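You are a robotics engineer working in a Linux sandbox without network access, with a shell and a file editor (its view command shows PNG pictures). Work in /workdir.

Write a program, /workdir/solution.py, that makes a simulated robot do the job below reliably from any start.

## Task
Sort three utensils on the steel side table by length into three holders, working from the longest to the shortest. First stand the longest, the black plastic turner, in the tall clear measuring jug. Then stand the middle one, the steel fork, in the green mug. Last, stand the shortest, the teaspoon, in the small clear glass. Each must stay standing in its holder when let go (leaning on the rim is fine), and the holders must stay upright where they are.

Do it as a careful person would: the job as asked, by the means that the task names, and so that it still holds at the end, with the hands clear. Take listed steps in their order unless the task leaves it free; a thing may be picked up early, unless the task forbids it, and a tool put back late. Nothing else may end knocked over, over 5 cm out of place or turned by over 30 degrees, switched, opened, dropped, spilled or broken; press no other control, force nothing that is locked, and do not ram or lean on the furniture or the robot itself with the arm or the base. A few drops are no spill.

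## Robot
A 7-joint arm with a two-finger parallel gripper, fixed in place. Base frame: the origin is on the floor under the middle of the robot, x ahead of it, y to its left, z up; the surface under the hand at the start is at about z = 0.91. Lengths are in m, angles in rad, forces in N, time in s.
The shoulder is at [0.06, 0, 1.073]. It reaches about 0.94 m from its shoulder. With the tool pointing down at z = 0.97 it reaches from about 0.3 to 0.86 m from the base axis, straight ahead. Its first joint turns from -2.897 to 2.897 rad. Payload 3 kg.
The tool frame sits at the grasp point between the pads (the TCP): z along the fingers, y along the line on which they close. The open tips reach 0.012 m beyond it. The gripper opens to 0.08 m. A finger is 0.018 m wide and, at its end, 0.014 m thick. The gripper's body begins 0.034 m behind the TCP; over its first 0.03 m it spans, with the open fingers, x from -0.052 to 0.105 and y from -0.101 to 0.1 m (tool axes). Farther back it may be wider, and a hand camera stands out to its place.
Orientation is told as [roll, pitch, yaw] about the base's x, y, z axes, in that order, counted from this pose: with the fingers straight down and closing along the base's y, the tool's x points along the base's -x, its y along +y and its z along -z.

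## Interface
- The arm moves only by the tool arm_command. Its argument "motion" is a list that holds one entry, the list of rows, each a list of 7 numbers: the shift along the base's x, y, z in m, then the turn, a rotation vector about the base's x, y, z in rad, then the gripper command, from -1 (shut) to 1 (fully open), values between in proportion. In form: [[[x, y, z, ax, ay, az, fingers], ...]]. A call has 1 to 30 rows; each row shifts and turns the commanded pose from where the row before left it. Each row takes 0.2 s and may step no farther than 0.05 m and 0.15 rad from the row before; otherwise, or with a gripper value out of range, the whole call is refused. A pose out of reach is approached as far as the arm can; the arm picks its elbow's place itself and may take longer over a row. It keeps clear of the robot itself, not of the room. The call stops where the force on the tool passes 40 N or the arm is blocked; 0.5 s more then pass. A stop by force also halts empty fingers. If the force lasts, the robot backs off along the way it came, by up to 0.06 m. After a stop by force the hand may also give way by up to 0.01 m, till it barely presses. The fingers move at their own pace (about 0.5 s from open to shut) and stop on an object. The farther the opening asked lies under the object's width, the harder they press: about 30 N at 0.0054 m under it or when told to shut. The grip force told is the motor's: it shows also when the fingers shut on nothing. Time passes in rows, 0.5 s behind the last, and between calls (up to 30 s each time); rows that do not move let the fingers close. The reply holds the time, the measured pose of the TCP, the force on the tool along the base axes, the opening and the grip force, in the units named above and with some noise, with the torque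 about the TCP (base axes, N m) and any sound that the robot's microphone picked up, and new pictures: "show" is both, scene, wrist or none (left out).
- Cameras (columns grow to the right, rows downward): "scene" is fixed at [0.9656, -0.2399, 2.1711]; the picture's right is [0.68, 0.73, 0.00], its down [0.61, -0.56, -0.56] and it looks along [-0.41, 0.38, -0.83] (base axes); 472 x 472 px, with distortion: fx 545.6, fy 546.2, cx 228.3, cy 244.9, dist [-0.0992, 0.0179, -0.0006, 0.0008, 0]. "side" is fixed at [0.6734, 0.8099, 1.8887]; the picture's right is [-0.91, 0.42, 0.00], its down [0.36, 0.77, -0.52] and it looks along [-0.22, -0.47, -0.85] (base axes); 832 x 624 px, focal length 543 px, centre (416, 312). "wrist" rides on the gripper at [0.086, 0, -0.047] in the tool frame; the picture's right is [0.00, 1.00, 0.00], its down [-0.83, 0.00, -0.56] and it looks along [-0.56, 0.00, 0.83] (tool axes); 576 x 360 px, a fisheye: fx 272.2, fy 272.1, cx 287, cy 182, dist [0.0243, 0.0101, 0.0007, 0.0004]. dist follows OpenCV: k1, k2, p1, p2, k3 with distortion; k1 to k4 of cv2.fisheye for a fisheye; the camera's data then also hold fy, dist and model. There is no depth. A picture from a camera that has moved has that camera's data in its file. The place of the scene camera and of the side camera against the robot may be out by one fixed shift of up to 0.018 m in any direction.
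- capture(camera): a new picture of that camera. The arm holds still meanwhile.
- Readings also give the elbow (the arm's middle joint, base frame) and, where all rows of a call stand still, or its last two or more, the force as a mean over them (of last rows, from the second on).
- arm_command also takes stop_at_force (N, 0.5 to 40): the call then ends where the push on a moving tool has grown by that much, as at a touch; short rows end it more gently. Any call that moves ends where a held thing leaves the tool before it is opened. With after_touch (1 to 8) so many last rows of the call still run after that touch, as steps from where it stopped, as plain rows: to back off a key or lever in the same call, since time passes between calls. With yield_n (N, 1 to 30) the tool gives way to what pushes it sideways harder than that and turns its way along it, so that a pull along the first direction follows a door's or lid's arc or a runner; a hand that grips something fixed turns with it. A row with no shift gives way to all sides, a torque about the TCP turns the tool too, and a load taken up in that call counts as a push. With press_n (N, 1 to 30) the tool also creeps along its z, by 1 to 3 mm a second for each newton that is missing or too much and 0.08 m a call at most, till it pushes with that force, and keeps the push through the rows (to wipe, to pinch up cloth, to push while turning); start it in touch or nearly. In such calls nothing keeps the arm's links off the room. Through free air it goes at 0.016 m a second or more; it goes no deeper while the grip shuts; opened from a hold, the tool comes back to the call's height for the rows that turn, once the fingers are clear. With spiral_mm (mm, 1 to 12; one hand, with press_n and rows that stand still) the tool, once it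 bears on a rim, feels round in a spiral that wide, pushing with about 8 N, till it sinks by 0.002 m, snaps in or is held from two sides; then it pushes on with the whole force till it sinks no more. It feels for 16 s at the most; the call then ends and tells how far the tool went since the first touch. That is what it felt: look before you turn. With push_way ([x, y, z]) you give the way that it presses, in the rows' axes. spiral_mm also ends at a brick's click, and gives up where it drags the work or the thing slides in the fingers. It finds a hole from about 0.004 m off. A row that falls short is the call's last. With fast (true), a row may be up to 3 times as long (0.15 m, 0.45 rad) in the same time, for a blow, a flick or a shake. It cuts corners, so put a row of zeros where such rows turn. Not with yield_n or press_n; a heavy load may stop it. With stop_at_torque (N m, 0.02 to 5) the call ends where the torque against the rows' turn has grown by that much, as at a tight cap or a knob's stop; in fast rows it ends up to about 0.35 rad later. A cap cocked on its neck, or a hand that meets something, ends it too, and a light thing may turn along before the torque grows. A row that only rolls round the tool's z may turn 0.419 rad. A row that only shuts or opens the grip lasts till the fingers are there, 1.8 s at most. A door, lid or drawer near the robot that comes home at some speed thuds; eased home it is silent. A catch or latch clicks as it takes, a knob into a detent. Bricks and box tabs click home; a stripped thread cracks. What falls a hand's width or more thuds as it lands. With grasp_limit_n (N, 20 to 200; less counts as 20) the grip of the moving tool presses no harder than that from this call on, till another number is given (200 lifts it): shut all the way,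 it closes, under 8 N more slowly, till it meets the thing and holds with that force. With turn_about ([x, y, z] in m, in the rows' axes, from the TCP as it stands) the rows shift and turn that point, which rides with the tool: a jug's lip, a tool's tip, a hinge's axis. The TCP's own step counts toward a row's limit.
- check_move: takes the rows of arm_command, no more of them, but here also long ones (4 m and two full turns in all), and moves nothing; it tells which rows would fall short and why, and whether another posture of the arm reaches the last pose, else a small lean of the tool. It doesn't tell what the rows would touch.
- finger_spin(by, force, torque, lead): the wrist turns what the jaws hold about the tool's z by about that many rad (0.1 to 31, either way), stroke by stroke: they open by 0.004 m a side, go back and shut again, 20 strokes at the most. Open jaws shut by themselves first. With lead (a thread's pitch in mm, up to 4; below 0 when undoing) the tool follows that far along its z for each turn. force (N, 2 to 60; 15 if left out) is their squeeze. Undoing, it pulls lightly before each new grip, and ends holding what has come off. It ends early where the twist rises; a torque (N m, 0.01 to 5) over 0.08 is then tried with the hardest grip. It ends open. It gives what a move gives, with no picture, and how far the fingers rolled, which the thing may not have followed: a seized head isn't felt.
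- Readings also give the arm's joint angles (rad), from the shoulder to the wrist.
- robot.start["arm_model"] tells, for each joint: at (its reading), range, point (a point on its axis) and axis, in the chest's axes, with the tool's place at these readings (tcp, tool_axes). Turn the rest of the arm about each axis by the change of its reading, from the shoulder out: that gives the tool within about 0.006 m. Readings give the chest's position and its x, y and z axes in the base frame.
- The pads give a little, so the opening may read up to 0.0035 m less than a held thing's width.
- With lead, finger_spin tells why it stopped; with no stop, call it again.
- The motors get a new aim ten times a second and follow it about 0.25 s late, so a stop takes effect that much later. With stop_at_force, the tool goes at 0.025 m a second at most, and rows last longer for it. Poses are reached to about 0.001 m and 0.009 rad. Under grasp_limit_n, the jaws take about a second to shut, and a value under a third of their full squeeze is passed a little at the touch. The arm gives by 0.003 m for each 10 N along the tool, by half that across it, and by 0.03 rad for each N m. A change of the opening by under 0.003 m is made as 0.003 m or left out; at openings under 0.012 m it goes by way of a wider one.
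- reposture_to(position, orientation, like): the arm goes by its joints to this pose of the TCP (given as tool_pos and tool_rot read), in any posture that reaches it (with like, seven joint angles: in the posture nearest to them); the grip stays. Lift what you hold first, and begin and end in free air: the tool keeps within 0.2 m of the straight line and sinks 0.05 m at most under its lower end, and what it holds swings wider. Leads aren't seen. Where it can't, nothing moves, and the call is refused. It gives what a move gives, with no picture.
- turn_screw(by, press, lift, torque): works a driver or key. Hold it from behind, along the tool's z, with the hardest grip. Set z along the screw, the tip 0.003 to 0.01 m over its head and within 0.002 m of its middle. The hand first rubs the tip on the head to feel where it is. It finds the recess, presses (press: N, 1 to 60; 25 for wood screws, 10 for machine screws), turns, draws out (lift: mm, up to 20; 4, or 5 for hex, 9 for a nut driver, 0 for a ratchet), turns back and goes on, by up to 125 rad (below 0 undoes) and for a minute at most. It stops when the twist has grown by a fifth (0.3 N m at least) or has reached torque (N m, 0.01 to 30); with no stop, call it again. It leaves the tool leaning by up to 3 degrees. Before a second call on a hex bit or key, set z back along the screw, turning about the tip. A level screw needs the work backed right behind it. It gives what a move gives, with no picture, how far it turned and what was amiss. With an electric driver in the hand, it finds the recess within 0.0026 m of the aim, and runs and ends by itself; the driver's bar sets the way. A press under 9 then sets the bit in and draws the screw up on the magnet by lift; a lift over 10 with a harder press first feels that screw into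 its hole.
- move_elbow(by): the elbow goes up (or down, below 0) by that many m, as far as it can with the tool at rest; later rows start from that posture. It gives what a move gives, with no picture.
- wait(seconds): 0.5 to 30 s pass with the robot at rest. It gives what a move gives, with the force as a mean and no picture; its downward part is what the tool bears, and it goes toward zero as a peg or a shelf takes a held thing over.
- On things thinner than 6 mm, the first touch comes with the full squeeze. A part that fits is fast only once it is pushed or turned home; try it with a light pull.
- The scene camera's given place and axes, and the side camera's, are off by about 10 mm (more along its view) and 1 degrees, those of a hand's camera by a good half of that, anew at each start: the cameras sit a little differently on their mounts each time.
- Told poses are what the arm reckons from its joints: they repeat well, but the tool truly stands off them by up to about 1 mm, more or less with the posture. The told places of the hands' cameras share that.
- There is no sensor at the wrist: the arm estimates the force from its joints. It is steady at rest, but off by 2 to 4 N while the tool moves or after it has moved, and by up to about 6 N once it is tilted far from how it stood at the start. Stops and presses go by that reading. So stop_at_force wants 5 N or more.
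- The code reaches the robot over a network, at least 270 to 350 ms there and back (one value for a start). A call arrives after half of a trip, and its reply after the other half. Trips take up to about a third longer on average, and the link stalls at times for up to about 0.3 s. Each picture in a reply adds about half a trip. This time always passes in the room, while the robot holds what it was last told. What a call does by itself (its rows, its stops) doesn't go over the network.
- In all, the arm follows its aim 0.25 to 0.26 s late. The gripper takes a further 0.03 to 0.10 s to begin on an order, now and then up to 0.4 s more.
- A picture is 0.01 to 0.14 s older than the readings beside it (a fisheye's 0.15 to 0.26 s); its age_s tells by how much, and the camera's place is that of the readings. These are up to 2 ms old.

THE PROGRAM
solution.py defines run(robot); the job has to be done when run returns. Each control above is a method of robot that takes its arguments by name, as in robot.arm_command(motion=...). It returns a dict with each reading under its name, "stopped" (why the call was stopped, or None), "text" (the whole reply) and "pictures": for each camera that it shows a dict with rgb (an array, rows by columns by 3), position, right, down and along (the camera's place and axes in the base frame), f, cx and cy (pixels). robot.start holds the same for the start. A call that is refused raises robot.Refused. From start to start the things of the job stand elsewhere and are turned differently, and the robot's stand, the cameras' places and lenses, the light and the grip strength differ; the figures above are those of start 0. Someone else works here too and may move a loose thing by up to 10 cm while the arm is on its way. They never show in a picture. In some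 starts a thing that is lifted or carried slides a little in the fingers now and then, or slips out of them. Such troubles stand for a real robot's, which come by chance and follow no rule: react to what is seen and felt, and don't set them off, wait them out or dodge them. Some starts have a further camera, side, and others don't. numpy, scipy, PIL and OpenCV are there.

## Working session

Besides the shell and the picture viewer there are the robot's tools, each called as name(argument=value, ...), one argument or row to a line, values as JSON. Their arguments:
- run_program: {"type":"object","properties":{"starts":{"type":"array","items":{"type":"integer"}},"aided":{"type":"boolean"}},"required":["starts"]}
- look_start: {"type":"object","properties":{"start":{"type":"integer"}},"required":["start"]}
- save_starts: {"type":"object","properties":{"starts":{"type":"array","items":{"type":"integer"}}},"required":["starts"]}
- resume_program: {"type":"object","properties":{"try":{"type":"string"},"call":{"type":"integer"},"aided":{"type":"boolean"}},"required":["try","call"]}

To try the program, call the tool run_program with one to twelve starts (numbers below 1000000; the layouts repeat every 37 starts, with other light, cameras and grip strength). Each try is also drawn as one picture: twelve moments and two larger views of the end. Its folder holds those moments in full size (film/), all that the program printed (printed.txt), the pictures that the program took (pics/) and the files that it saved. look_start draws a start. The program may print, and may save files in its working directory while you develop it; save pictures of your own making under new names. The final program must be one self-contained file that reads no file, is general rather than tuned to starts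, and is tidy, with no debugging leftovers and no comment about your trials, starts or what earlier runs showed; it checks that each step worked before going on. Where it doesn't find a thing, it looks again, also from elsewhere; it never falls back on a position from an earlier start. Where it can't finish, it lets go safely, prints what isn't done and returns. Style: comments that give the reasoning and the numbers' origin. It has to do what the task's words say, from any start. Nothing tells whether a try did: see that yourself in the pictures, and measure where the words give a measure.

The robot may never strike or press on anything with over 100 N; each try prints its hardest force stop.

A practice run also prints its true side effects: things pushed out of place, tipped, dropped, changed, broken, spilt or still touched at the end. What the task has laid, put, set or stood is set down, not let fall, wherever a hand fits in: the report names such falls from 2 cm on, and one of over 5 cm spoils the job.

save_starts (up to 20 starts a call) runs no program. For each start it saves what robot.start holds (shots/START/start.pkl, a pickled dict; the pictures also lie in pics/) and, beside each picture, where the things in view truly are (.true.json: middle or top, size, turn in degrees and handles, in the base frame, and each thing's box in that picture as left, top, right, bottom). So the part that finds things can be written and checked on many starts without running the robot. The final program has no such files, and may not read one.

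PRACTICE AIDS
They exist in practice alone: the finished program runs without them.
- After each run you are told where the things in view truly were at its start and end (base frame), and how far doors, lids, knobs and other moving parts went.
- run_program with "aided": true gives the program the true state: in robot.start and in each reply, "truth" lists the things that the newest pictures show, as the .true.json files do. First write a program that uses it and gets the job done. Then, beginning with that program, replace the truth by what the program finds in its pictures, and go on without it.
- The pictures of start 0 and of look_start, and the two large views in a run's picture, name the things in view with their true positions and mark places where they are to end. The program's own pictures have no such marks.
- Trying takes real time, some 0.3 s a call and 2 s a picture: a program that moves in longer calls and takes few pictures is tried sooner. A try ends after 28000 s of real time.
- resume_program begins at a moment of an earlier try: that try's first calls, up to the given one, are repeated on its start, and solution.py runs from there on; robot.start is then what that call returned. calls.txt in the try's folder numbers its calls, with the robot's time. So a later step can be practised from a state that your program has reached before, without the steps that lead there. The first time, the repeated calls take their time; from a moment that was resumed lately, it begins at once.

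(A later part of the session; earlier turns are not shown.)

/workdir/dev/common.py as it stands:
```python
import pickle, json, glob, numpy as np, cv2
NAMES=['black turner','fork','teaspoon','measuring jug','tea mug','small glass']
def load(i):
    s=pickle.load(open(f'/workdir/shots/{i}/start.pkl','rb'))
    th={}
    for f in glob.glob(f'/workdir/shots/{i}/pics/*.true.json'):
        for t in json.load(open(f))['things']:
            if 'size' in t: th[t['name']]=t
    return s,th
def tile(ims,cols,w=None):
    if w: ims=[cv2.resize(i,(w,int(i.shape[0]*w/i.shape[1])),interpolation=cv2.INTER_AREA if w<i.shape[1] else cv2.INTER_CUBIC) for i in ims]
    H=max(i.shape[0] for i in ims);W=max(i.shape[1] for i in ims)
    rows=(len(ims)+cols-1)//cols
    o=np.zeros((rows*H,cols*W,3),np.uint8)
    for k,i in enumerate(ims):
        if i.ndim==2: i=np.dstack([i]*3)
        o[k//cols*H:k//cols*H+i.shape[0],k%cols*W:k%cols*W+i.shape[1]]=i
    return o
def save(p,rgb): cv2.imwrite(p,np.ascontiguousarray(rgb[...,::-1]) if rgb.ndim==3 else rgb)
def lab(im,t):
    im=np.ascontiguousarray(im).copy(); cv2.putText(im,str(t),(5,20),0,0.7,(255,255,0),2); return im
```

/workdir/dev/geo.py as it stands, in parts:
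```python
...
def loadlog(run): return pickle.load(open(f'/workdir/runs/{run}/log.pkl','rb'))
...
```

run_program(
  starts=[25,26,27,28,29,30,31,32,33,34,36],
  aided=true,
)

```text
start 25: the program ran to its end; ended at 449 s after 224 calls; force stops 0; side effects: none; picture: runs/016_start25/film.png
truly, at the start (base frame, m): black turner middle [0.186, 0.358, 0.932], turned -85.0 degrees; measuring jug middle [0.866, 0.134, 0.982], turned 3.0 degrees; fork middle [0.518, 0.548, 0.921], turned -116.0 degrees; tea mug middle [0.481, 0.266, 0.957], turned -149.0 degrees; teaspoon middle [0.682, 0.459, 0.917], turned -117.0 degrees; small glass middle [0.39, 0.415, 0.95], turned 146.0 degrees
truly, at the end (base frame, m): black turner middle [0.874, 0.126, 1.009], turned -18.0 degrees; measuring jug middle [0.866, 0.134, 0.982], turned 3.0 degrees; fork middle [0.473, 0.288, 0.998], turned -29.0 degrees; tea mug middle [0.481, 0.266, 0.957], turned -149.0 degrees; teaspoon middle [0.376, 0.403, 0.975], turned 40.0 degrees; small glass middle [0.39, 0.415, 0.95], turned 146.0 degrees; white dish middle [0.172, 0.407, 0.921], turned 135.0 degrees
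Trouble: the small glass is not where it was.
Trouble: the teaspoon is not where it was.
The turner stands in the measuring jug.
The fork stands in the green mug.
The teaspoon stands in the small glass.

start 26: the program ran to its end; ended at 350 s after 176 calls; force stops 0; side effects: none; picture: runs/016_start26/film.png
truly, at the start (base frame, m): black turner middle [0.186, 0.358, 0.932], turned -85.0 degrees; measuring jug middle [0.567, 0.131, 0.982], turned 15.0 degrees; fork middle [0.725, 0.402, 0.921], turned -23.0 degrees; tea mug middle [0.466, 0.347, 0.957], turned 45.0 degrees; teaspoon middle [0.26, 0.61, 0.917], turned -138.0 degrees; small glass middle [0.567, 0.495, 0.95], turned -90.0 degrees; white dish middle [0.172, 0.407, 0.921], turned 135.0 degrees; cured ham slice middle [0.052, 0.567, 0.953], its own corners [[0.07, 0.608, 0.953], [0.01, 0.55, 0.951], [0.033, 0.523, 0.957], [0.095, 0.583, 0.955]], 64% lying open
truly, at the end (base frame, m): black turner middle [0.579, 0.113, 1.013], turned -29.0 degrees; measuring jug middle [0.567, 0.131, 0.982], turned 15.0 degrees; fork middle [0.429, 0.344, 0.998], turned -22.0 degrees; tea mug middle [0.466, 0.347, 0.957], turned 45.0 degrees; teaspoon middle [0.553, 0.507, 0.975], turned -45.0 degrees; small glass middle [0.567, 0.495, 0.95], turned -90.0 degrees; kitchen roll middle [0.88, 0.251, 1.025], turned 135.0 degrees; greasing pad middle [0.368, 0.792, 0.942], turned 135.0 degrees
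Trouble: the utensil slipped out of the fingers.
The turner stands in the measuring jug.
The fork stands in the green mug.
The teaspoon stands in the small glass.

start 27: the program ran to its end; ended at 389 s after 198 calls; force stops 0; side effects: none; picture: runs/016_start27/film.png
truly, at the start (base frame, m): black turner middle [0.151, 0.394, 0.932], turned -85.0 degrees; measuring jug middle [0.631, 0.041, 0.982], turned -132.0 degrees; fork middle [0.728, 0.488, 0.921], turned 56.0 degrees; tea mug middle [0.485, 0.165, 0.957], turned 178.0 degrees; teaspoon middle [0.573, 0.693, 0.917], turned 39.0 degrees; small glass middle [0.554, 0.563, 0.95], turned -64.0 degrees; white dish middle [0.136, 0.443, 0.921], turned 135.0 degrees; cured ham slice middle [-0.063, 0.566, 0.958], its own corners [[-0.037, 0.569, 0.951], [-0.07, 0.589, 0.951], [-0.078, 0.571, 0.973], [-0.054, 0.558, 0.972]], 38% lying open; cured ham slice middle [0.016, 0.603, 0.953], its own corners [[0.035, 0.643, 0.953], [-0.025, 0.586, 0.951], [-0.002, 0.559, 0.957], [0.059, 0.618, 0.955]], 64% lying open; cured ham slice middle [-0.067, 0.593, 0.96], its own corners [[-0.035, 0.581, 0.966], [-0.08, 0.617, 0.968], [-0.099, 0.581, 0.958], [-0.072, 0.572, 0.975]], 54% lying open
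truly, at the end (base frame, m): black turner middle [0.622, 0.074, 1.007], turned 135.0 degrees; measuring jug middle [0.633, 0.043, 0.982], turned -132.0 degrees; fork middle [0.525, 0.151, 0.998], turned 149.0 degrees; tea mug middle [0.485, 0.165, 0.957], turned 178.0 degrees; teaspoon middle [0.553, 0.581, 0.976], turned -90.0 degrees; small glass middle [0.554, 0.563, 0.95], turned -64.0 degrees; greasing pad middle [0.332, 0.827, 0.942], turned 135.0 degrees
Trouble: the fork is not where it was.
The turner stands in the measuring jug.
The fork stands in the green mug.
The teaspoon stands in the small glass.

start 28: the program ran to its end; ended at 350 s after 180 calls; force stops 0; side effects: none; picture: runs/016_start28/film.png
truly, at the start (base frame, m): black turner middle [0.222, 0.394, 0.932], turned -85.0 degrees; measuring jug middle [0.598, 0.03, 0.982], turned 159.0 degrees; fork middle [0.73, 0.326, 0.921], turned 156.0 degrees; tea mug middle [0.602, 0.45, 0.957], turned -16.0 degrees; teaspoon middle [0.404, 0.614, 0.917], turned -12.0 degrees; small glass middle [0.428, 0.415, 0.95], turned 87.0 degrees
truly, at the end (base frame, m): black turner middle [0.624, 0.002, 1.01], turned -67.0 degrees; measuring jug middle [0.598, 0.029, 0.982], turned 159.0 degrees; fork middle [0.57, 0.477, 0.998], turned -56.0 degrees; tea mug middle [0.602, 0.45, 0.957], turned -16.0 degrees; teaspoon middle [0.421, 0.432, 0.975], turned -69.0 degrees; small glass middle [0.428, 0.415, 0.95], turned 87.0 degrees; white dish middle [0.207, 0.443, 0.921], turned 135.0 degrees
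Trouble: the utensil slipped out of the fingers.
Trouble: the teaspoon is not where it was.
The turner stands in the measuring jug.
The fork stands in the green mug.
The teaspoon stands in the small glass.

start 29: the program ran to its end; ended at 349 s after 172 calls; force stops 0; side effects: none; picture: runs/016_start29/film.png
truly, at the start (base frame, m): black turner middle [0.222, 0.323, 0.932], turned -85.0 degrees; measuring jug middle [0.705, 0.079, 0.982], turned 109.0 degrees; fork middle [0.699, 0.361, 0.921], turned -176.0 degrees; tea mug middle [0.415, 0.143, 0.957], turned -73.0 degrees; teaspoon middle [0.581, 0.584, 0.917], turned 77.0 degrees; small glass middle [0.319, 0.528, 0.95], turned 102.0 degrees
truly, at the end (base frame, m): black turner middle [0.733, 0.056, 1.009], turned -21.0 degrees; measuring jug middle [0.706, 0.078, 0.982], turned 109.0 degrees; fork middle [0.383, 0.16, 0.998], turned -3.0 degrees; tea mug middle [0.415, 0.143, 0.957], turned -73.0 degrees; teaspoon middle [0.301, 0.528, 0.975], turned 0.0 degrees; small glass middle [0.319, 0.528, 0.95], turned 102.0 degrees; ham slice middle [0.149, 0.67, 0.956], its own corners [[0.185, 0.655, 0.956], [0.119, 0.702, 0.954], [0.102, 0.678, 0.958], [0.161, 0.63, 0.953]], 30% lying open; ham slice middle [0.142, 0.655, 0.95], its own corners [[0.199, 0.651, 0.95], [0.136, 0.713, 0.95], [0.082, 0.678, 0.95], [0.152, 0.597, 0.95]], 100% lying open; ham slice middle [0.114, 0.623, 0.958], its own corners [[0.155, 0.601, 0.952], [0.082, 0.658, 0.95], [0.078, 0.653, 0.953], [0.163, 0.597, 0.955]], 28% lying open; greasing pad middle [0.403, 0.757, 0.942], turned 135.0 degrees; cured ham slice middle [0.087, 0.532, 0.953], its own corners [[0.105, 0.572, 0.953], [0.046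, 0.515, 0.951], [0.068, 0.488, 0.957], [0.13, 0.548, 0.955]], 64% lying open; white dish middle [0.207, 0.372, 0.921], turned 135.0 degrees; ham slice middle [0.072, 0.592, 0.95], its own corners [[0.132, 0.574, 0.95], [0.066, 0.649, 0.95], [0.015, 0.613, 0.95], [0.077, 0.533, 0.95]], 100% lying open; drain shelf middle [0.073, 0.591, 0.931], turned 133.0 degrees; ham slice middle [0.044, 0.577, 0.961], its own corners [[0.061, 0.58, 0.976], [0.037, 0.603, 0.964], [0.021, 0.558, 0.966], [0.056, 0.561, 0.969]], 46% lying open; ham pan middle [0.073, 0.591, 0.943], turned 133.0 degrees
Trouble: the utensil slipped out of the fingers.
The turner stands in the measuring jug.
The fork stands in the green mug.
The teaspoon stands in the small glass.

start 30: the program ran to its end; ended at 1293 s after 680 calls; force stops 0; side effects: none; picture: runs/016_start30/film.png
truly, at the start (base frame, m): black turner middle [0.222, 0.394, 0.932], turned -85.0 degrees; measuring jug middle [0.612, -0.059, 0.982], turned 110.0 degrees; fork middle [0.759, 0.342, 0.921], turned 114.0 degrees; tea mug middle [0.717, 0.146, 0.957], turned -170.0 degrees; teaspoon middle [0.734, 0.526, 0.917], turned 115.0 degrees; small glass middle [0.497, 0.487, 0.95], turned -122.0 degrees
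truly, at the end (base frame, m): black turner middle [0.638, -0.089, 1.01], turned -36.0 degrees; measuring jug middle [0.613, -0.06, 0.982], turned 110.0 degrees; fork middle [0.726, 0.175, 0.998], turned -75.0 degrees; tea mug middle [0.717, 0.146, 0.957], turned -170.0 degrees; teaspoon middle [0.837, 0.509, 0.917], turned 89.0 degrees; small glass middle [0.497, 0.487, 0.95], turned -122.0 degrees; white dish middle [0.207, 0.443, 0.921], turned 135.0 degrees; cured ham slice middle [0.087, 0.603, 0.953], its own corners [[0.105, 0.643, 0.953], [0.046, 0.586, 0.951], [0.068, 0.559, 0.957], [0.13, 0.618, 0.955]], 64% lying open
Trouble: the utensil slipped out of the fingers.
Trouble: the teaspoon is not where it was.
Trouble: the fingers rolled the teaspoon onto its side.
Trouble: the teaspoon is not where it was.
Trouble: the fingers rolled the teaspoon onto its side.
Trouble: the fingers rolled the teaspoon onto its side.
Trouble: the fingers rolled the teaspoon onto its side.
Trouble: the fingers rolled the teaspoon onto its side.
Trouble: the fingers rolled the teaspoon onto its side.
Trouble: the fingers rolled the teaspoon onto its side.
Trouble: the fingers shut beside the teaspoon.
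Trouble: the fingers rolled the teaspoon onto its side.
Trouble: the fingers rolled the teaspoon onto its side.
Trouble: the fingers shut beside the teaspoon.
Trouble: the fingers rolled the teaspoon onto its side.
Trouble: the fingers rolled the teaspoon onto its side.
Trouble: the fingers shut beside the teaspoon.
Trouble: the fingers rolled the teaspoon onto its side.
Trouble: the fingers shut beside the teaspoon.
Trouble: the fingers shut beside the teaspoon.
Trouble: the teaspoon is nowhere to be seen.
Trouble: the teaspoon is nowhere to be seen.
Trouble: the teaspoon is nowhere to be seen.
Trouble: the teaspoon is nowhere to be seen.
Trouble: the teaspoon is nowhere to be seen.
Trouble: the teaspoon is nowhere to be seen.
Trouble: the teaspoon is nowhere to be seen.
Trouble: the teaspoon is nowhere to be seen.
Trouble: the teaspoon is nowhere to be seen.
The turner stands in the measuring jug.
The fork stands in the green mug.
Not done: the teaspoon was not seen standing in the small glass.

start 31: the program ran to its end; ended at 353 s after 162 calls; force stops 0; side effects: none; picture: runs/016_start31/film.png
truly, at the start (base frame, m): black turner middle [0.222, 0.394, 0.932], turned -85.0 degrees; measuring jug middle [0.469, 0.207, 0.982], turned 176.0 degrees; fork middle [0.742, 0.477, 0.921], turned -34.0 degrees; tea mug middle [0.723, 0.302, 0.957], turned 139.0 degrees; teaspoon middle [0.588, 0.492, 0.917], turned -25.0 degrees; small glass middle [0.484, 0.695, 0.95], turned -28.0 degrees; white dish middle [0.207, 0.443, 0.921], turned 135.0 degrees; cured ham slice middle [0.087, 0.603, 0.953], its own corners [[0.105, 0.643, 0.953], [0.046, 0.586, 0.951], [0.068, 0.559, 0.957], [0.13, 0.618, 0.955]], 64% lying open; cured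 ham slice middle [0.008, 0.566, 0.958], its own corners [[0.033, 0.569, 0.951], [0.001, 0.589, 0.951], [-0.007, 0.571, 0.973], [0.017, 0.558, 0.972]], 38% lying open; cured ham slice middle [0.004, 0.593, 0.96], its own corners [[0.036, 0.581, 0.966], [-0.009, 0.617, 0.968], [-0.028, 0.581, 0.958], [-0.001, 0.572, 0.975]], 54% lying open; ham slice middle [0.044, 0.648, 0.961], its own corners [[0.061, 0.65, 0.976], [0.037, 0.674, 0.964], [0.021, 0.629, 0.966], [0.056, 0.632, 0.969]], 46% lying open; cured ham slice middle [0.022, 0.626, 0.956], its own corners [[0.058, 0.612, 0.954], [0.02, 0.648, 0.966], [-0.01, 0.628, 0.953], [0.021, 0.618, 0.968]], 37% lying open; cured ham slice middle [0.003, 0.596, 0.95], its own corners [[0.062, 0.584, 0.95], [-0.018, 0.658, 0.95], [-0.054, 0.598, 0.95], [0.011, 0.537, 0.95]], 100% lying open; ham slice middle [0.114, 0.694, 0.958], its own corners [[0.155, 0.672, 0.952], [0.082, 0.729, 0.95], [0.078, 0.724, 0.953], [0.163, 0.668, 0.955]], 28% lying open; ham slice middle [0.072, 0.662, 0.95], its own corners [[0.132, 0.645, 0.95], [0.066, 0.72, 0.95], [0.015, 0.684, 0.95], [0.077, 0.604, 0.95]], 100% lying open
truly, at the end (base frame, m): black turner middle [0.468, 0.181, 1.007], turned -121.0 degrees; measuring jug middle [0.468, 0.206, 0.982], turned 176.0 degrees; fork middle [0.741, 0.316, 0.998], turned -102.0 degrees; tea mug middle [0.723, 0.302, 0.957], turned 140.0 degrees; teaspoon middle [0.479, 0.712, 0.975], turned -71.0 degrees; small glass middle [0.484, 0.695, 0.95], turned -28.0 degrees; greasing pad middle [0.403, 0.827, 0.942], turned 135.0 degrees; ham slice middle [0.149, 0.741, 0.956], its own corners [[0.185, 0.726, 0.956], [0.119, 0.773, 0.954], [0.102, 0.749, 0.958], [0.161, 0.701, 0.953]], 30%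 lying open; ham slice middle [0.142, 0.726, 0.95], its own corners [[0.199, 0.722, 0.95], [0.136, 0.783, 0.95], [0.082, 0.749, 0.95], [0.152, 0.668, 0.95]], 100% lying open; ham slice middle [0.114, 0.694, 0.958], its own corners [[0.155, 0.672, 0.952], [0.082, 0.729, 0.95], [0.078, 0.724, 0.953], [0.163, 0.668, 0.955]], 28% lying open; white dish middle [0.207, 0.443, 0.921], turned 135.0 degrees; cured ham slice middle [0.087, 0.603, 0.953], its own corners [[0.105, 0.643, 0.953], [0.046, 0.586, 0.951], [0.068, 0.559, 0.957], [0.13, 0.618, 0.955]], 64% lying open; ham slice middle [0.072, 0.662, 0.95], its own corners [[0.132, 0.645, 0.95], [0.066, 0.72, 0.95], [0.015, 0.684, 0.95], [0.077, 0.604, 0.95]], 100% lying open; drain shelf middle [0.073, 0.661, 0.931], turned 133.0 degrees
truly, parts that move: pail handle turns from 0 (shut) to 190 (open) degrees: -0 at the start, -0 to -0 on the way, -0 at the end
Trouble: the teaspoon is not where it was.
The turner stands in the measuring jug.
The fork stands in the green mug.
The teaspoon stands in the small glass.

start 32: the program ran to its end; ended at 389 s after 199 calls; force stops 0; side effects: none; picture: runs/016_start32/film.png
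truly, at the start (base frame, m): black turner middle [0.222, 0.323, 0.932], turned -85.0 degrees; measuring jug middle [0.79, -0.011, 0.982], turned 51.0 degrees; fork middle [0.843, 0.231, 0.921], turned 41.0 degrees; tea mug middle [0.565, 0.331, 0.957], turned 167.0 degrees; teaspoon middle [0.436, 0.637, 0.917], turned -160.0 degrees; small glass middle [0.451, 0.429, 0.95], turned 166.0 degrees
truly, at the end (base frame, m): black turner middle [0.801, -0.035, 1.009], turned -31.0 degrees; measuring jug middle [0.791, -0.011, 0.982], turned 51.0 degrees; fork middle [0.582, 0.353, 0.998], turned -88.0 degrees; tea mug middle [0.565, 0.331, 0.957], turned 167.0 degrees; teaspoon middle [0.451, 0.447, 0.975], turned -89.0 degrees; small glass middle [0.451, 0.429, 0.95], turned 166.0 degrees; white dish middle [0.207, 0.372, 0.921], turned 135.0 degrees; greasing pad middle [0.403, 0.757, 0.942], turned 135.0 degrees
Trouble: the teaspoon is not where it was.
Trouble: the teaspoon is not where it was.
The turner stands in the measuring jug.
The fork stands in the green mug.
The teaspoon stands in the small glass.

start 33: the program ran to its end; ended at 502 s after 229 calls; force stops 0; side effects: none; picture: runs/016_start33/film.png
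truly, at the start (base frame, m): black turner middle [0.151, 0.323, 0.932], turned -85.0 degrees; measuring jug middle [0.791, 0.031, 0.982], turned 101.0 degrees; fork middle [0.745, 0.323, 0.921], turned 63.0 degrees; tea mug middle [0.491, -0.038, 0.957], turned 38.0 degrees; teaspoon middle [0.599, 0.349, 0.917], turned -78.0 degrees; small glass middle [0.624, 0.499, 0.95], turned -33.0 degrees; white dish middle [0.136, 0.372, 0.921], turned 135.0 degrees
truly, at the end (base frame, m): black turner middle [0.813, -0.002, 1.011], turned -37.0 degrees; measuring jug middle [0.791, 0.031, 0.982], turned 100.0 degrees; fork middle [0.491, -0.071, 0.998], turned 122.0 degrees; tea mug middle [0.491, -0.038, 0.957], turned 39.0 degrees; teaspoon middle [0.624, 0.517, 0.975], turned -89.0 degrees; small glass middle [0.624, 0.499, 0.95], turned -33.0 degrees
Trouble: the utensil slipped out of the fingers.
Trouble: the teaspoon is not where it was.
The turner stands in the measuring jug.
The fork stands in the green mug.
The teaspoon stands in the small glass.

start 34: the program ran to its end; ended at 475 s after 236 calls; force stops 0; side effects: none; picture: runs/016_start34/film.png
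truly, at the start (base frame, m): black turner middle [0.222, 0.323, 0.932], turned -85.0 degrees; measuring jug middle [0.524, -0.01, 0.982], turned 144.0 degrees; fork middle [0.745, 0.408, 0.921], turned 109.0 degrees; tea mug middle [0.459, 0.267, 0.957], turned 177.0 degrees; teaspoon middle [0.494, 0.443, 0.917], turned 86.0 degrees; small glass middle [0.315, 0.477, 0.95], turned -48.0 degrees
truly, at the end (base frame, m): black turner middle [0.557, -0.006, 1.009], turned 30.0 degrees; measuring jug middle [0.525, -0.009, 0.982], turned 144.0 degrees; fork middle [0.458, 0.285, 0.998], turned -45.0 degrees; tea mug middle [0.459, 0.267, 0.957], turned 177.0 degrees; teaspoon middle [0.297, 0.476, 0.975], turned 4.0 degrees; small glass middle [0.314, 0.477, 0.95], turned -48.0 degrees; white dish middle [0.207, 0.372, 0.921], turned 135.0 degrees; cured ham slice middle [0.087, 0.532, 0.953], its own corners [[0.105, 0.572, 0.953], [0.046, 0.515, 0.951], [0.068, 0.488, 0.957], [0.13, 0.548, 0.955]], 64% lying open; ham slice middle [0.114, 0.623, 0.958], its own corners [[0.155, 0.601, 0.952], [0.082, 0.658, 0.95], [0.078, 0.653, 0.953], [0.163, 0.597, 0.955]], 28% lying open; ham slice middle [0.142, 0.655, 0.95], its own corners [[0.199, 0.651, 0.95], [0.136, 0.713, 0.95], [0.082, 0.678, 0.95], [0.152, 0.597, 0.95]], 100% lying open; ham slice middle [0.149, 0.67, 0.956], its own corners [[0.185, 0.655, 0.956], [0.119, 0.702, 0.954], [0.102, 0.678, 0.958], [0.161, 0.63, 0.953]], 30% lying open; ham slice middle [0.072, 0.592, 0.95], its own corners [[0.132, 0.574, 0.95], [0.066, 0.649, 0.95], [0.015, 0.613, 0.95], [0.077, 0.533, 0.95]], 100% lying open; drain shelf middle [0.073, 0.591, 0.931], turned 133.0 degrees; ham slice middle [0.044, 0.577, 0.961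], its own corners [[0.061, 0.58, 0.976], [0.037, 0.603, 0.964], [0.021, 0.558, 0.966], [0.056, 0.561, 0.969]], 46% lying open; ham pan middle [0.073, 0.591, 0.943], turned 133.0 degrees; ham slice middle [0.047, 0.598, 0.959], its own corners [[0.06, 0.585, 0.981], [0.039, 0.602, 0.974], [0.019, 0.586, 0.954], [0.067, 0.574, 0.957]], 35% lying open
Trouble: the fork is not where it was.
Trouble: the utensil slipped out of the fingers.
Trouble: the measuring jug is not where it was.
The turner stands in the measuring jug.
The fork stands in the green mug.
The teaspoon stands in the small glass.

start 36: the program ran to its end; ended at 327 s after 173 calls; force stops 0; side effects: none; picture: runs/016_start36/film.png
truly, at the start (base frame, m): black turner middle [0.151, 0.394, 0.932], turned -85.0 degrees; measuring jug middle [0.584, -0.068, 0.982], turned -160.0 degrees; fork middle [0.652, 0.393, 0.921], turned 15.0 degrees; tea mug middle [0.411, 0.234, 0.957], turned -39.0 degrees; teaspoon middle [0.58, 0.546, 0.917], turned 83.0 degrees; small glass middle [0.381, 0.603, 0.95], turned 88.0 degrees
truly, at the end (base frame, m): black turner middle [0.61, -0.084, 1.009], turned -59.0 degrees; measuring jug middle [0.584, -0.068, 0.982], turned -160.0 degrees; fork middle [0.377, 0.227, 0.998], turned 44.0 degrees; tea mug middle [0.411, 0.234, 0.957], turned -39.0 degrees; teaspoon middle [0.399, 0.607, 0.975], turned -167.0 degrees; small glass middle [0.381, 0.603, 0.95], turned 88.0 degrees; greasing pad middle [0.332, 0.827, 0.942], turned 135.0 degrees; white dish middle [0.136, 0.443, 0.921], turned 135.0 degrees; ham slice middle [0.078, 0.741, 0.956], its own corners [[0.114, 0.726, 0.956], [0.048, 0.773, 0.954], [0.032, 0.749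, 0.958], [0.09, 0.701, 0.953]], 30% lying open; ham slice middle [0.071, 0.726, 0.95], its own corners [[0.129, 0.722, 0.95], [0.065, 0.783, 0.95], [0.012, 0.749, 0.95], [0.081, 0.668, 0.95]], 100% lying open; ham slice middle [0.043, 0.694, 0.958], its own corners [[0.084, 0.672, 0.952], [0.011, 0.729, 0.95], [0.008, 0.724, 0.953], [0.093, 0.668, 0.955]], 28% lying open; cured ham slice middle [0.016, 0.603, 0.953], its own corners [[0.035, 0.643, 0.953], [-0.025, 0.586, 0.951], [-0.002, 0.559, 0.957], [0.059, 0.618, 0.955]], 64% lying open
Trouble: the utensil slipped out of the fingers.
The turner stands in the measuring jug.
The fork stands in the green mug.
The teaspoon stands in the small glass.
```

```bash
cd /workdir/runs/016_start30; grep -vE " route |gone\?" debug.txt | awk '/stands fork/{f=1} f' | cut -c1-150 | head -120
```

```text
157 stands fork 8.4 [[0.53, 205.38], [0.39, 166.4]]
157 pick teaspoon 651 5.1 [[-0.002, -0.342, -0.94], [-0.01, 0.0, 0.02]]
162 follow teaspoon 0.44 0.45 411 4.0
164 follow teaspoon 0.17 0.04 482 21.4
164 PRINT Trouble: the teaspoon is not where it was.
169 no view [0.73 0.53 0.91] [0.32, 0.4] (-90, -60, 60, 90)
169 search teaspoon [0.791 0.483 0.91 ] [  0.55 249.23] [1.6, 0.67, 1.2, 0.29]
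171 search teaspoon [0.791 0.483 0.91 ] [  0.55 518.48] [1.89, 0.68, 1.18, 0.33]
171 follow teaspoon 0.52 0.53 269 0.3
171 pick teaspoon 1721 6.29 [[0.435, -0.422, -0.796], [0.01, 0.0, 0.021]]
176 follow teaspoon 0.42 0.51 422 5.1
178 follow teaspoon 0.49 0.44 462 2.8
179 down None [ 0.3 -1.  -0.3]
180 shut 0.0018
181 PRINT Trouble: the fingers rolled the teaspoon onto its side.
187 no view [0.79 0.49 0.91] [0.32, 0.4] (-90, -60, 60, 90)
187 search teaspoon [0.788 0.483 0.91 ] [  0.51 206.17] [1.38, 0.22, 0.96, 0.1]
189 search teaspoon [0.788 0.485 0.91 ] [  0.56 470.47] [1.9, 0.55, 1.29, 0.41]
189 follow teaspoon 0.54 0.58 265 0.3
189 pick teaspoon 1573 5.53 [[0.405, -0.312, -0.859], [0.01, 0.0, 0.022]]
194 follow teaspoon 0.27 0.24 334 5.7
194 PRINT Trouble: the teaspoon is not where it was.
199 no view [0.79 0.48 0.91] [0.32, 0.4] (-90, -60, 60, 90)
199 search teaspoon [0.788 0.485 0.91 ] [  0.56 251.55] [1.65, 0.69, 1.13, 0.71]
201 search teaspoon [0.787 0.485 0.91 ] [  0.59 517.4 ] [2.11, 0.82, 1.34, 0.66]
201 follow teaspoon 0.56 0.59 266 0.3
201 pick teaspoon 1575 5.55 [[0.405, -0.312, -0.859], [0.01, 0.0, 0.022]]
206 follow teaspoon 0.43 0.39 449 3.0
208 follow teaspoon 0.44 0.17 485 5.0
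209 down None [-0.2  0.2 -0. ]
210 shut 0.0014
211 PRINT Trouble: the fingers rolled the teaspoon onto its side.
216 no view [0.79 0.49 0.91] [0.32, 0.4] (-90, -60, 60, 90)
216 search teaspoon [0.79  0.488 0.91 ] [  0.55 251.84] [1.59, 0.66, 1.11, 0.56]
218 search teaspoon [0.79  0.488 0.91 ] [  0.58 518.67] [2.05, 0.87, 1.39, 0.52]
218 follow teaspoon 0.53 0.59 267 0.3
218 pick teaspoon 1109 6.0 [[0.476, -0.333, -0.814], [-0.01, 0.0, 0.019]]
223 follow teaspoon 0.51 0.58 438 2.3
225 follow teaspoon 0.46 0.44 540 0.6
226 down None [ 0.2  0.6 -0.3]
227 shut 0.0019
228 PRINT Trouble: the fingers rolled the teaspoon onto its side.
234 no view [0.79 0.49 0.91] [0.32, 0.4] (-90, -60, 60, 90)
234 search teaspoon [0.79  0.484 0.91 ] [  0.55 205.2 ] [1.51, 0.09, 0.93, 0.11]
236 search teaspoon [0.79  0.488 0.91 ] [  0.54 469.65] [1.81, 0.17, 1.15, 0.77]
236 follow teaspoon 0.48 0.51 265 0.2
236 pick teaspoon 1741 6.18 [[0.572, -0.28, -0.771], [0.01, 0.0, 0.022]]
240 follow teaspoon 0.46 0.38 320 1.4
242 follow teaspoon 0.38 0.23 396 1.6
243 down None [-0.2 -0.9  0.1]
244 shut 0.0014
245 PRINT Trouble: the fingers rolled the teaspoon onto its side.
250 no view [0.79 0.49 0.91] [0.32, 0.4] (-90, -60, 60, 90)
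250 search teaspoon [0.79  0.491 0.91 ] [  0.55 204.11] [1.51, 0.72, 1.15, -0.04]
252 search teaspoon [0.791 0.489 0.91 ] [  0.55 472.98] [1.87, 0.65, 1.08, 0.47]
252 follow teaspoon 0.5 0.53 269 0.4
252 pick teaspoon 1579 6.67 [[0.235, -0.455, -0.859], [0.01, 0.0, 0.023]]
256 follow teaspoon 0.36 0.32 461 2.5
258 follow teaspoon 0.5 0.23 514 3.3
259 down None [-0.4 -0.6  0.2]
260 shut 0.0013
261 PRINT Trouble: the fingers rolled the teaspoon onto its side.
266 no view [0.79 0.49 0.91] [0.32, 0.4] (-90, -60, 60, 90)
266 search teaspoon [0.788 0.488 0.91 ] [  0.48 199.62] [1.26, 1.09, 0.82, 0.54]
268 search teaspoon [0.788 0.491 0.91 ] [  0.55 461.3 ] [1.83, 0.77, 1.2, 0.48]
268 follow teaspoon 0.55 0.58 263 0.4
268 pick teaspoon 943 6.22 [[0.32, -0.273, -0.907], [-0.01, 0.0, 0.018]]
272 follow teaspoon 0.39 0.3 402 3.6
274 follow teaspoon 0.49 0.15 409 3.8
275 down None [ 0.2 -0.7  0. ]
276 shut 0.0019
277 PRINT Trouble: the fingers rolled the teaspoon onto its side.
282 no view [0.79 0.49 0.91] [0.32, 0.4] (-90, -60, 60, 90)
282 search teaspoon [0.788 0.488 0.91 ] [  0.46 202.76] [1.15, 0.37, 0.78, 0.64]
284 search teaspoon [0.788 0.495 0.91 ] [  0.5  464.22] [1.62, 0.28, 0.97, 0.87]
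284 follow teaspoon 0.49 0.49 265 0.3
284 pick teaspoon 1109 7.28 [[0.476, -0.333, -0.814], [-0.01, -0.0, 0.019]]
289 follow teaspoon 0.44 0.51 427 4.1
291 follow teaspoon 0.41 0.4 546 0.8
292 down None [-0.  -0.3 -0.3]
293 shut 0.0019
294 PRINT Trouble: the fingers rolled the teaspoon onto its side.
300 no view [0.79 0.49 0.91] [0.32, 0.4] (-90, -60, 60, 90)
300 search teaspoon [0.788 0.49  0.91 ] [  0.5  205.19] [1.31, 0.62, 1.04, 0.26]
302 search teaspoon [0.788 0.491 0.91 ] [  0.5  471.42] [1.63, 0.74, 0.98, 0.71]
302 follow teaspoon 0.5 0.51 266 2.7
302 pick teaspoon 819 7.14 [[0.206, -0.335, -0.92], [-0.01, 0.0, 0.021]]
306 follow teaspoon 0.47 0.5 401 0.8
308 follow teaspoon 0.5 0.43 379 4.5
309 down None [-0.4  0.2  0.2]
310 shut 0.0
310 PRINT Trouble: the fingers shut beside the teaspoon.
315 no view [0.79 0.49 0.91] [0.32, 0.4] (-90, -60, 60, 90)
315 search teaspoon [0.791 0.492 0.91 ] [  0.5  200.11] [1.33, 1.25, 0.9, 0.31]
317 search teaspoon [0.796 0.493 0.91 ] [  0.56 464.89] [1.9, 0.7, 1.08, 0.31]
317 follow teaspoon 0.53 0.57 265 0.4
317 pick teaspoon 1721 7.71 [[0.435, -0.422, -0.796], [0.01, 0.0, 0.021]]
322 follow teaspoon 0.45 0.52 421 5.7
324 follow teaspoon 0.5 0.46 477 2.8
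325 down None [ 0.4  0.5 -0.3]
326 shut 0.0018
327 PRINT Trouble: the fingers rolled the teaspoon onto its side.
333 no view [0.8  0.5  0.91] [0.32, 0.4] (-90, -60, 60, 90)
333 search teaspoon [0.794 0.498 0.91 ] [  0.5  199.86] [1.31, 1.05, 1.09, 0.46]
335 search teaspoon [0.795 0.498 0.91 ] [  0.53 459.91] [1.74, 0.78, 1.25, 0.26]
335 follow teaspoon 0.53 0.53 260 0.2
335 pick teaspoon 1129 6.13 [[0.572, -0.198, -0.796], [-0.01, 0.0, 0.021]]
340 follow teaspoon 0.44 0.39 382 5.9
342 follow teaspoon 0.44 0.4 512 1.9
343 down None [-0.3  0.2 -0.5]
344 shut 0.0019
345 PRINT Trouble: the fingers rolled the teaspoon onto its side.
351 no view [0.79 0.5  0.91] [0.32, 0.4] (-90, -60, 60, 90)
351 search teaspoon [0.789 0.494 0.91 ] [  0.52 205.91] [1.4, 0.15, 1.07, 0.38]
353 search teaspoon [0.79  0.494 0.91 ] [  0.53 473.1 ] [1.75, 0.02, 0.86, 0.84]
353 follow teaspoon 0.52 0.53 266 4.6
353 pick teaspoon 1579 7.66 [[0.235, -0.455, -0.859], [0.01, 0.0, 0.023]]
357 follow teaspoon 0.35 0.34 465 10.0
359 follow teaspoon 0.44 0.24 518 7.0
360 down None [-0.4 -0.7  0.2]
```

```bash
cd /workdir/dev; export OMP_NUM_THREADS=1; cat audit.py; cat tl.py; cat wr.py; timeout 500 python audit.py '016*' | cut -c1-200
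```

```text
# from aided logs: falls at release, slides in the fingers, slips, moved things
import sys,glob,numpy as np
from geo import loadlog
from scipy.spatial.transform import Rotation as R
N={'black turner':'tu','fork':'fo','teaspoon':'sp','measuring jug':'JUG','tea mug':'MUG','small glass':'GL'}
for d in sorted(g for p in sys.argv[1:] for g in glob.glob('/workdir/runs/'+p)):
    run=d.split('/')[-1]; L=loadlog(run); out=[]; prev={}; last=None; grip=None; slipped=-9
    T={int(l.split()[0]):l.split(':',1)[1].strip()[4:26] for l in open(d+'/debug.txt') if 'PRINT' in l and ':' in l}
    for i,(n,k,o) in enumerate(L):
        tr={N[t['name']]:np.array(t['centre']) for t in o.get('truth') or [] if t['name'] in N}
        if o.get('tool_pos') is None: 
            if i in T: out.append('"'+T[i]+'"@'+str(i))
            continue
        p=np.array(o['tool_pos']); shut=o['finger_force']>10 and o['grip_width']>.001
        if shut and not grip:
            c=[u for u in ('tu','fo','sp') if u in tr]; u=min(c,key=lambda u:np.linalg.norm(tr[u]-p)) if c else None; grip=[u,o['clock'],0]
        if grip: grip[2]+=np.linalg.norm(p-np.array(last['tool_pos']))
        if grip and not shut:
            u=grip[0]
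            if o['grip_width']<.002: out.append(f"SLIP {u}@{i} {o['clock']-grip[1]:.0f}s {grip[2]*100:.0f}cm z{p[2]:.2f}"); slipped=i
            elif u in tr and u in prev: out+=[f"{u} fell {1e3*(prev[u][2]-tr[u][2]):.0f}"]*bool(prev[u][2]-tr[u][2]>.0185)
            grip=None
        for h in ('JUG','MUG','GL'):
            if h in tr and h in prev and np.linalg.norm(tr[h]-prev[h])>.0025: out.append(f'{h}>{1e3*np.linalg.norm(tr[h]-prev[h]):.0f}@{i}')
        for u in ('tu','fo','sp'):
            if u in tr and u in prev and not grip and i>slipped+2 and last['finger_force']<10 and np.linalg.norm(tr[u]-prev[u])>.004: out.append(f'{u}>{1e3*np.linalg.norm(tr[u]-prev[u]):.0f}@{i}')
        if i in T: out.append('"'+T[i]+'"@'+str(i))
        if o['stopped']: out.append(f'stop@{i}')
        prev.update(tr); last=o
    print(run,' | '.join(out))
import sys
from geo import *
L=loadlog(sys.argv[1]); a,b=int(sys.argv[2]),int(sys.argv[3]); names=sys.argv[4:] ; last={}
for i,(n,k,o) in enumerate(L):
    s=''
    for t in o.get('truth') or []:
        if any(x in t['name'] for x in names):
            v=(t['centre'],t['yaw'],t['tilt'])
            if last.get(t['name'])!=v: s+=f" {t['name']} {v}"
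            last[t['name']]=v
    if a<=i<=b and (s or n!='capture'): print(i,n[:5],o.get('clock',''),o.get('tool_pos',''),o.get('grip_width',''),o.get('finger_force',''),(o.get('stopped') or '')[:70],s, o['text'][o['text'].find('sound'):][:60] if 'sound' in o['text'] else '')
import sys
from common import *
from geo import *
L=loadlog(sys.argv[1]); a,b=int(sys.argv[2]),int(sys.argv[3]); cam=sys.argv[4] if len(sys.argv)>4 else 'wrist'
ims=[lab(o['pictures'][cam]['rgb'],i) for i,(n,k,o) in enumerate(L) if a<=i<=b and cam in (o.get('pictures') or {})]
print(len(ims)); save('a.png',tile(ims,int(sys.argv[5]) if len(sys.argv)>5 else 4,int(sys.argv[6]) if len(sys.argv)>6 else 400))
016_start25 stop@122 | "small glass is not whe"@124 | stop@155 | sp>91@171 | "teaspoon is not where "@172
016_start26 SLIP fo@105 2s 8cm z1.00 | "utensil slipped out of"@105
016_start27 stop@83 | tu>34@86 | fo>48@101 | "fork is not where it w"@102
016_start28 SLIP tu@52 2s 8cm z1.02 | "utensil slipped out of"@52 | stop@52 | sp>60@143 | "teaspoon is not where "@144 | sp>19@145
016_start29 SLIP tu@51 2s 8cm z1.02 | "utensil slipped out of"@51 | stop@51
016_start30 SLIP tu@69 2s 7cm z1.01 | "utensil slipped out of"@69 | stop@69 | fo fell 19 | sp>63@163 | "teaspoon is not where "@164 | sp>5@165 | "fingers rolled the tea"@181 | "teaspoon is not where "
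016_start31 stop@78 | tu>34@81 | sp>59@124 | "teaspoon is not where "@125 | sp>17@126
016_start32 "teaspoon is not where "@129 | sp>91@140 | "teaspoon is not where "@141
016_start33 SLIP fo@113 2s 8cm z1.00 | "utensil slipped out of"@113 | stop@113 | sp>62@159 | "teaspoon is not where "@160 | sp>31@161
016_start34 fo>81@100 | "fork is not where it w"@101 | SLIP sp@154 2s 8cm z1.00 | "utensil slipped out of"@154 | stop@154 | "measuring jug is not w"@209
016_start36 tu>12@71 | "utensil slipped out of"@71 | stop@71 | stop@100
```

```bash
cd /workdir/runs; grep -h -B9 " shut " 01[36]_*/debug.txt | grep -E " pick | shut " | awk '/pick/{n=$3; a=$(NF-2)} /shut/{print n,a,$3}' | sort | uniq -c | awk '{printf "%s; ", $0} END{print ""}' | tr -s ' '; for x in "25 112 130" "25 150 158" "32 120 131" "34 200 212" "36 48 104"; do set -- $x; echo "== $1"; awk -v a=$2 -v b=$3 '$1>=a && $1<=b' 016_start$1/debug.txt | grep -v " route " | cut -c1-170; done
```

```text
 2 fork [-0.028, 0.0077; 5 fork [-0.028, 0.0078; 1 fork [-0.028, 0.0079; 4 fork [-0.028, 0.008; 3 fork [-0.028, 0.0081; 2 fork [-0.028, 0.0082; 2 fork [-0.028, 0.0083; 2 fork [-0.028, 0.0084; 3 teaspoon [-0.01, 0.0; 4 teaspoon [-0.01, 0.0019; 1 teaspoon [-0.01, 0.0054; 1 teaspoon [-0.01, 0.0057; 2 teaspoon [-0.01, 0.006; 3 teaspoon [-0.01, Trouble:; 1 teaspoon [-0.028, 0.0014; 2 teaspoon [-0.028, 0.0061; 1 teaspoon [-0.028, 0.0062; 1 teaspoon [-0.028, 0.0063; 2 teaspoon [-0.028, 0.0064; 5 teaspoon [-0.028, 0.0065; 4 teaspoon [-0.028, 0.0066; 1 teaspoon [-0.028, 0.0067; 3 teaspoon [-0.028, 0.0068; 2 teaspoon [-0.028, 0.007; 2 teaspoon [0.01, 0.0; 3 teaspoon [0.01, 0.0013; 3 teaspoon [0.01, 0.0014; 2 teaspoon [0.01, 0.0018; 1 teaspoon [0.01, 0.0044; 2 teaspoon [0.01, 0.0045; 2 teaspoon [0.01, Trouble:; 1 teaspoon [0.047, 0.0263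; 1 turner [-0.085, 0.0244; 5 turner [-0.085, 0.0245; 1 turner [-0.085, 0.0246; 4 turner [-0.085, 0.0247; 13 turner [-0.085, 0.0248; 3 turner [-0.085, 0.0249; 7 turner [-0.085, 0.025; 7 turner [-0.085, 0.0251; 2 turner [-0.085, 0.0252; 
== 25
115 hand 0.61 0.49 7
115 follow green mug 0.53 0.53 759 3.5
115 stand fork 11 1.08
119 hand 0.54 0.56 7
120 in None [-0.3  0.4 -1.5] 0.0083
122 in stopped in row 14: the force on the tool changed by as much as was asked; the commanded pose now lies on the row's line, as far along as the tool got [-0.7  0.1  2
123 gone? green mug 0.34 1846
123 gone? small glass 0.14 156
124 PRINT Trouble: the small glass is not where it was.
== 25
152 hand 0.55 0.57 6
153 in None [ 1.4 -0.2  0.7] 0.0083
155 in stopped in row 14: the force on the tool changed by as much as was asked; the commanded pose now lies on the row's line, as far along as the tool got [-0.8  0.4  2
== 32
124 stands fork 8.2 [[0.36, 200.89], [0.52, 215.45]]
124 pick teaspoon 336 4.12 [[-0.002, -0.0, -1.0], [0.047, 0.0, 0.013]]
129 follow teaspoon 0.29 0.49 325 7.6
129 PRINT Trouble: the teaspoon is not where it was.
== 34
201 in None [-0.3  0.1 -0.1] 0.0062
209 gone? measuring jug 0.18 203
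209 PRINT Trouble: the measuring jug is not where it was.
== 36
48 follow turner 0.78 0.78 431 2.0
50 follow turner 0.48 0.48 315 1.2
51 down None [0.1 0.  0. ]
52 shut 0.0245
53 lay 292 62 1.7
57 laid None [ 0.3 -0.2  1.2]
59 pick turner 0 0.47 [[0.574, -0.0, -0.819], [-0.085, 0.0, 0.018]]
65 follow turner 0.86 0.86 633 1.3
67 follow turner 0.7 0.7 747 1.0
68 down None [-0.1 -0.  -1.1]
69 shut 0.0248
71 PRINT Trouble: the utensil slipped out of the fingers.
77 search turner [0.392 0.453 0.91 ] [  0.88 942.39] [4.03, 3.44, 2.02, 1.67]
79 search turner [0.391 0.453 0.91 ] [   0.88 1449.28] [4.5, 3.86, 2.2, 1.86]
79 follow turner 0.85 0.85 507 0.3
79 pick turner 0 0.11 [[0.574, -0.0, -0.819], [-0.085, 0.0, 0.018]]
82 follow turner 0.87 0.87 635 0.2
84 follow turner 0.67 0.67 765 1.4
85 down None [-0.2  0.2 -0.4]
86 shut 0.0248
91 hand 0.82 0.81 16
91 follow measuring jug 0.49 0.49 746 2.0
91 stand turner 20 0.43
95 hand 0.7 0.8 14
95 stand turner 20 1.34
97 hand 0.81 0.81 10
98 in None [ 0.4 -0.   0.8] 0.0248
100 in stopped in row 21: the force on the tool changed by as much as was asked; the commanded pose now lies on the row's line, as far along as the tool got [0.5 0.4 7.5]
```

```bash
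cd /workdir/runs; grep -H -E " pick | shut " 01[236]_*/debug.txt | grep -v PRINT | awk '/ pick /{n=$3; z=$6" "$7" "$8; a=$9; f=$1} / shut /{if(n!="turner") print n,z,a,$3,f}' | tr -d '[],' | awk '($3>0.02||$3<-0.02)' | sed 's,/debug.txt,,' ; grep -h "gone?" 01[236]_*/debug.txt | awk '{print $(NF-1),$NF}' | sort -n | head -30 | tr '\n' ';'; cd ../dev; python - <<'E'
from common import *
from geo import *
ims=[]
for r,i in (('016_start25',123),('016_start34',209),('016_start30',178),('016_start30',242)):
    L=loadlog(r); ims.append(lab(L[i][2]['pictures']['wrist']['rgb'],f'{r} {i}'))
save('a.png',tile(ims,2,576))
E
```

```text
teaspoon -0.002 0.122 -0.993 -0.028 0.0064 012_start11:119
teaspoon -0.002 0.122 -0.993 -0.028 0.0067 012_start13:129
fork 0.518 0.242 -0.82 -0.028 0.0082 012_start2:96
fork 0.518 0.242 -0.82 -0.028 0.0082 013_start2:96
teaspoon 0.435 -0.422 -0.796 0.01 0.0018 016_start30:171
teaspoon 0.405 -0.312 -0.859 0.01 0.0014 016_start30:201
teaspoon 0.476 -0.333 -0.814 -0.01 0.0019 016_start30:218
teaspoon 0.572 -0.28 -0.771 0.01 0.0014 016_start30:236
teaspoon 0.235 -0.455 -0.859 0.01 0.0013 016_start30:252
teaspoon 0.32 -0.273 -0.907 -0.01 0.0019 016_start30:268
teaspoon 0.476 -0.333 -0.814 -0.01 0.0019 016_start30:284
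teaspoon 0.206 -0.335 -0.92 -0.01 0.0 016_start30:302
teaspoon 0.435 -0.422 -0.796 0.01 0.0018 016_start30:317
teaspoon 0.572 -0.198 -0.796 -0.01 0.0019 016_start30:335
teaspoon 0.235 -0.455 -0.859 0.01 0.0 016_start30:353
teaspoon 0.4 -0.496 -0.77 0.01 0.0013 016_start30:368
teaspoon 0.572 -0.28 -0.771 0.01 0.0014 016_start30:385
teaspoon 0.4 -0.496 -0.77 0.01 0.0 016_start30:403
teaspoon 0.4 -0.496 -0.77 0.01 0.0013 016_start30:420
teaspoon 0.572 -0.198 -0.796 -0.01 0.0 016_start30:436
teaspoon 0.435 -0.422 -0.796 -0.01 0.0 016_start30:453
fork 0.518 -0.242 -0.82 -0.028 0.008 016_start34:111
0.14 156;0.18 203;0.28 159;0.28 388;0.28 392;0.29 340;0.29 383;0.29 384;0.29 384;0.29 384;0.29 385;0.29 386;0.29 386;0.29 386;0.29 387;0.29 387;0.29 388;0.29 388;0.29 388;0.29 388;0.3 152;0.3 164;0.3 385;0.3 386;0.31 168;0.31 178;0.32 414;0.33 164;0.33 169;0.33 215;
```

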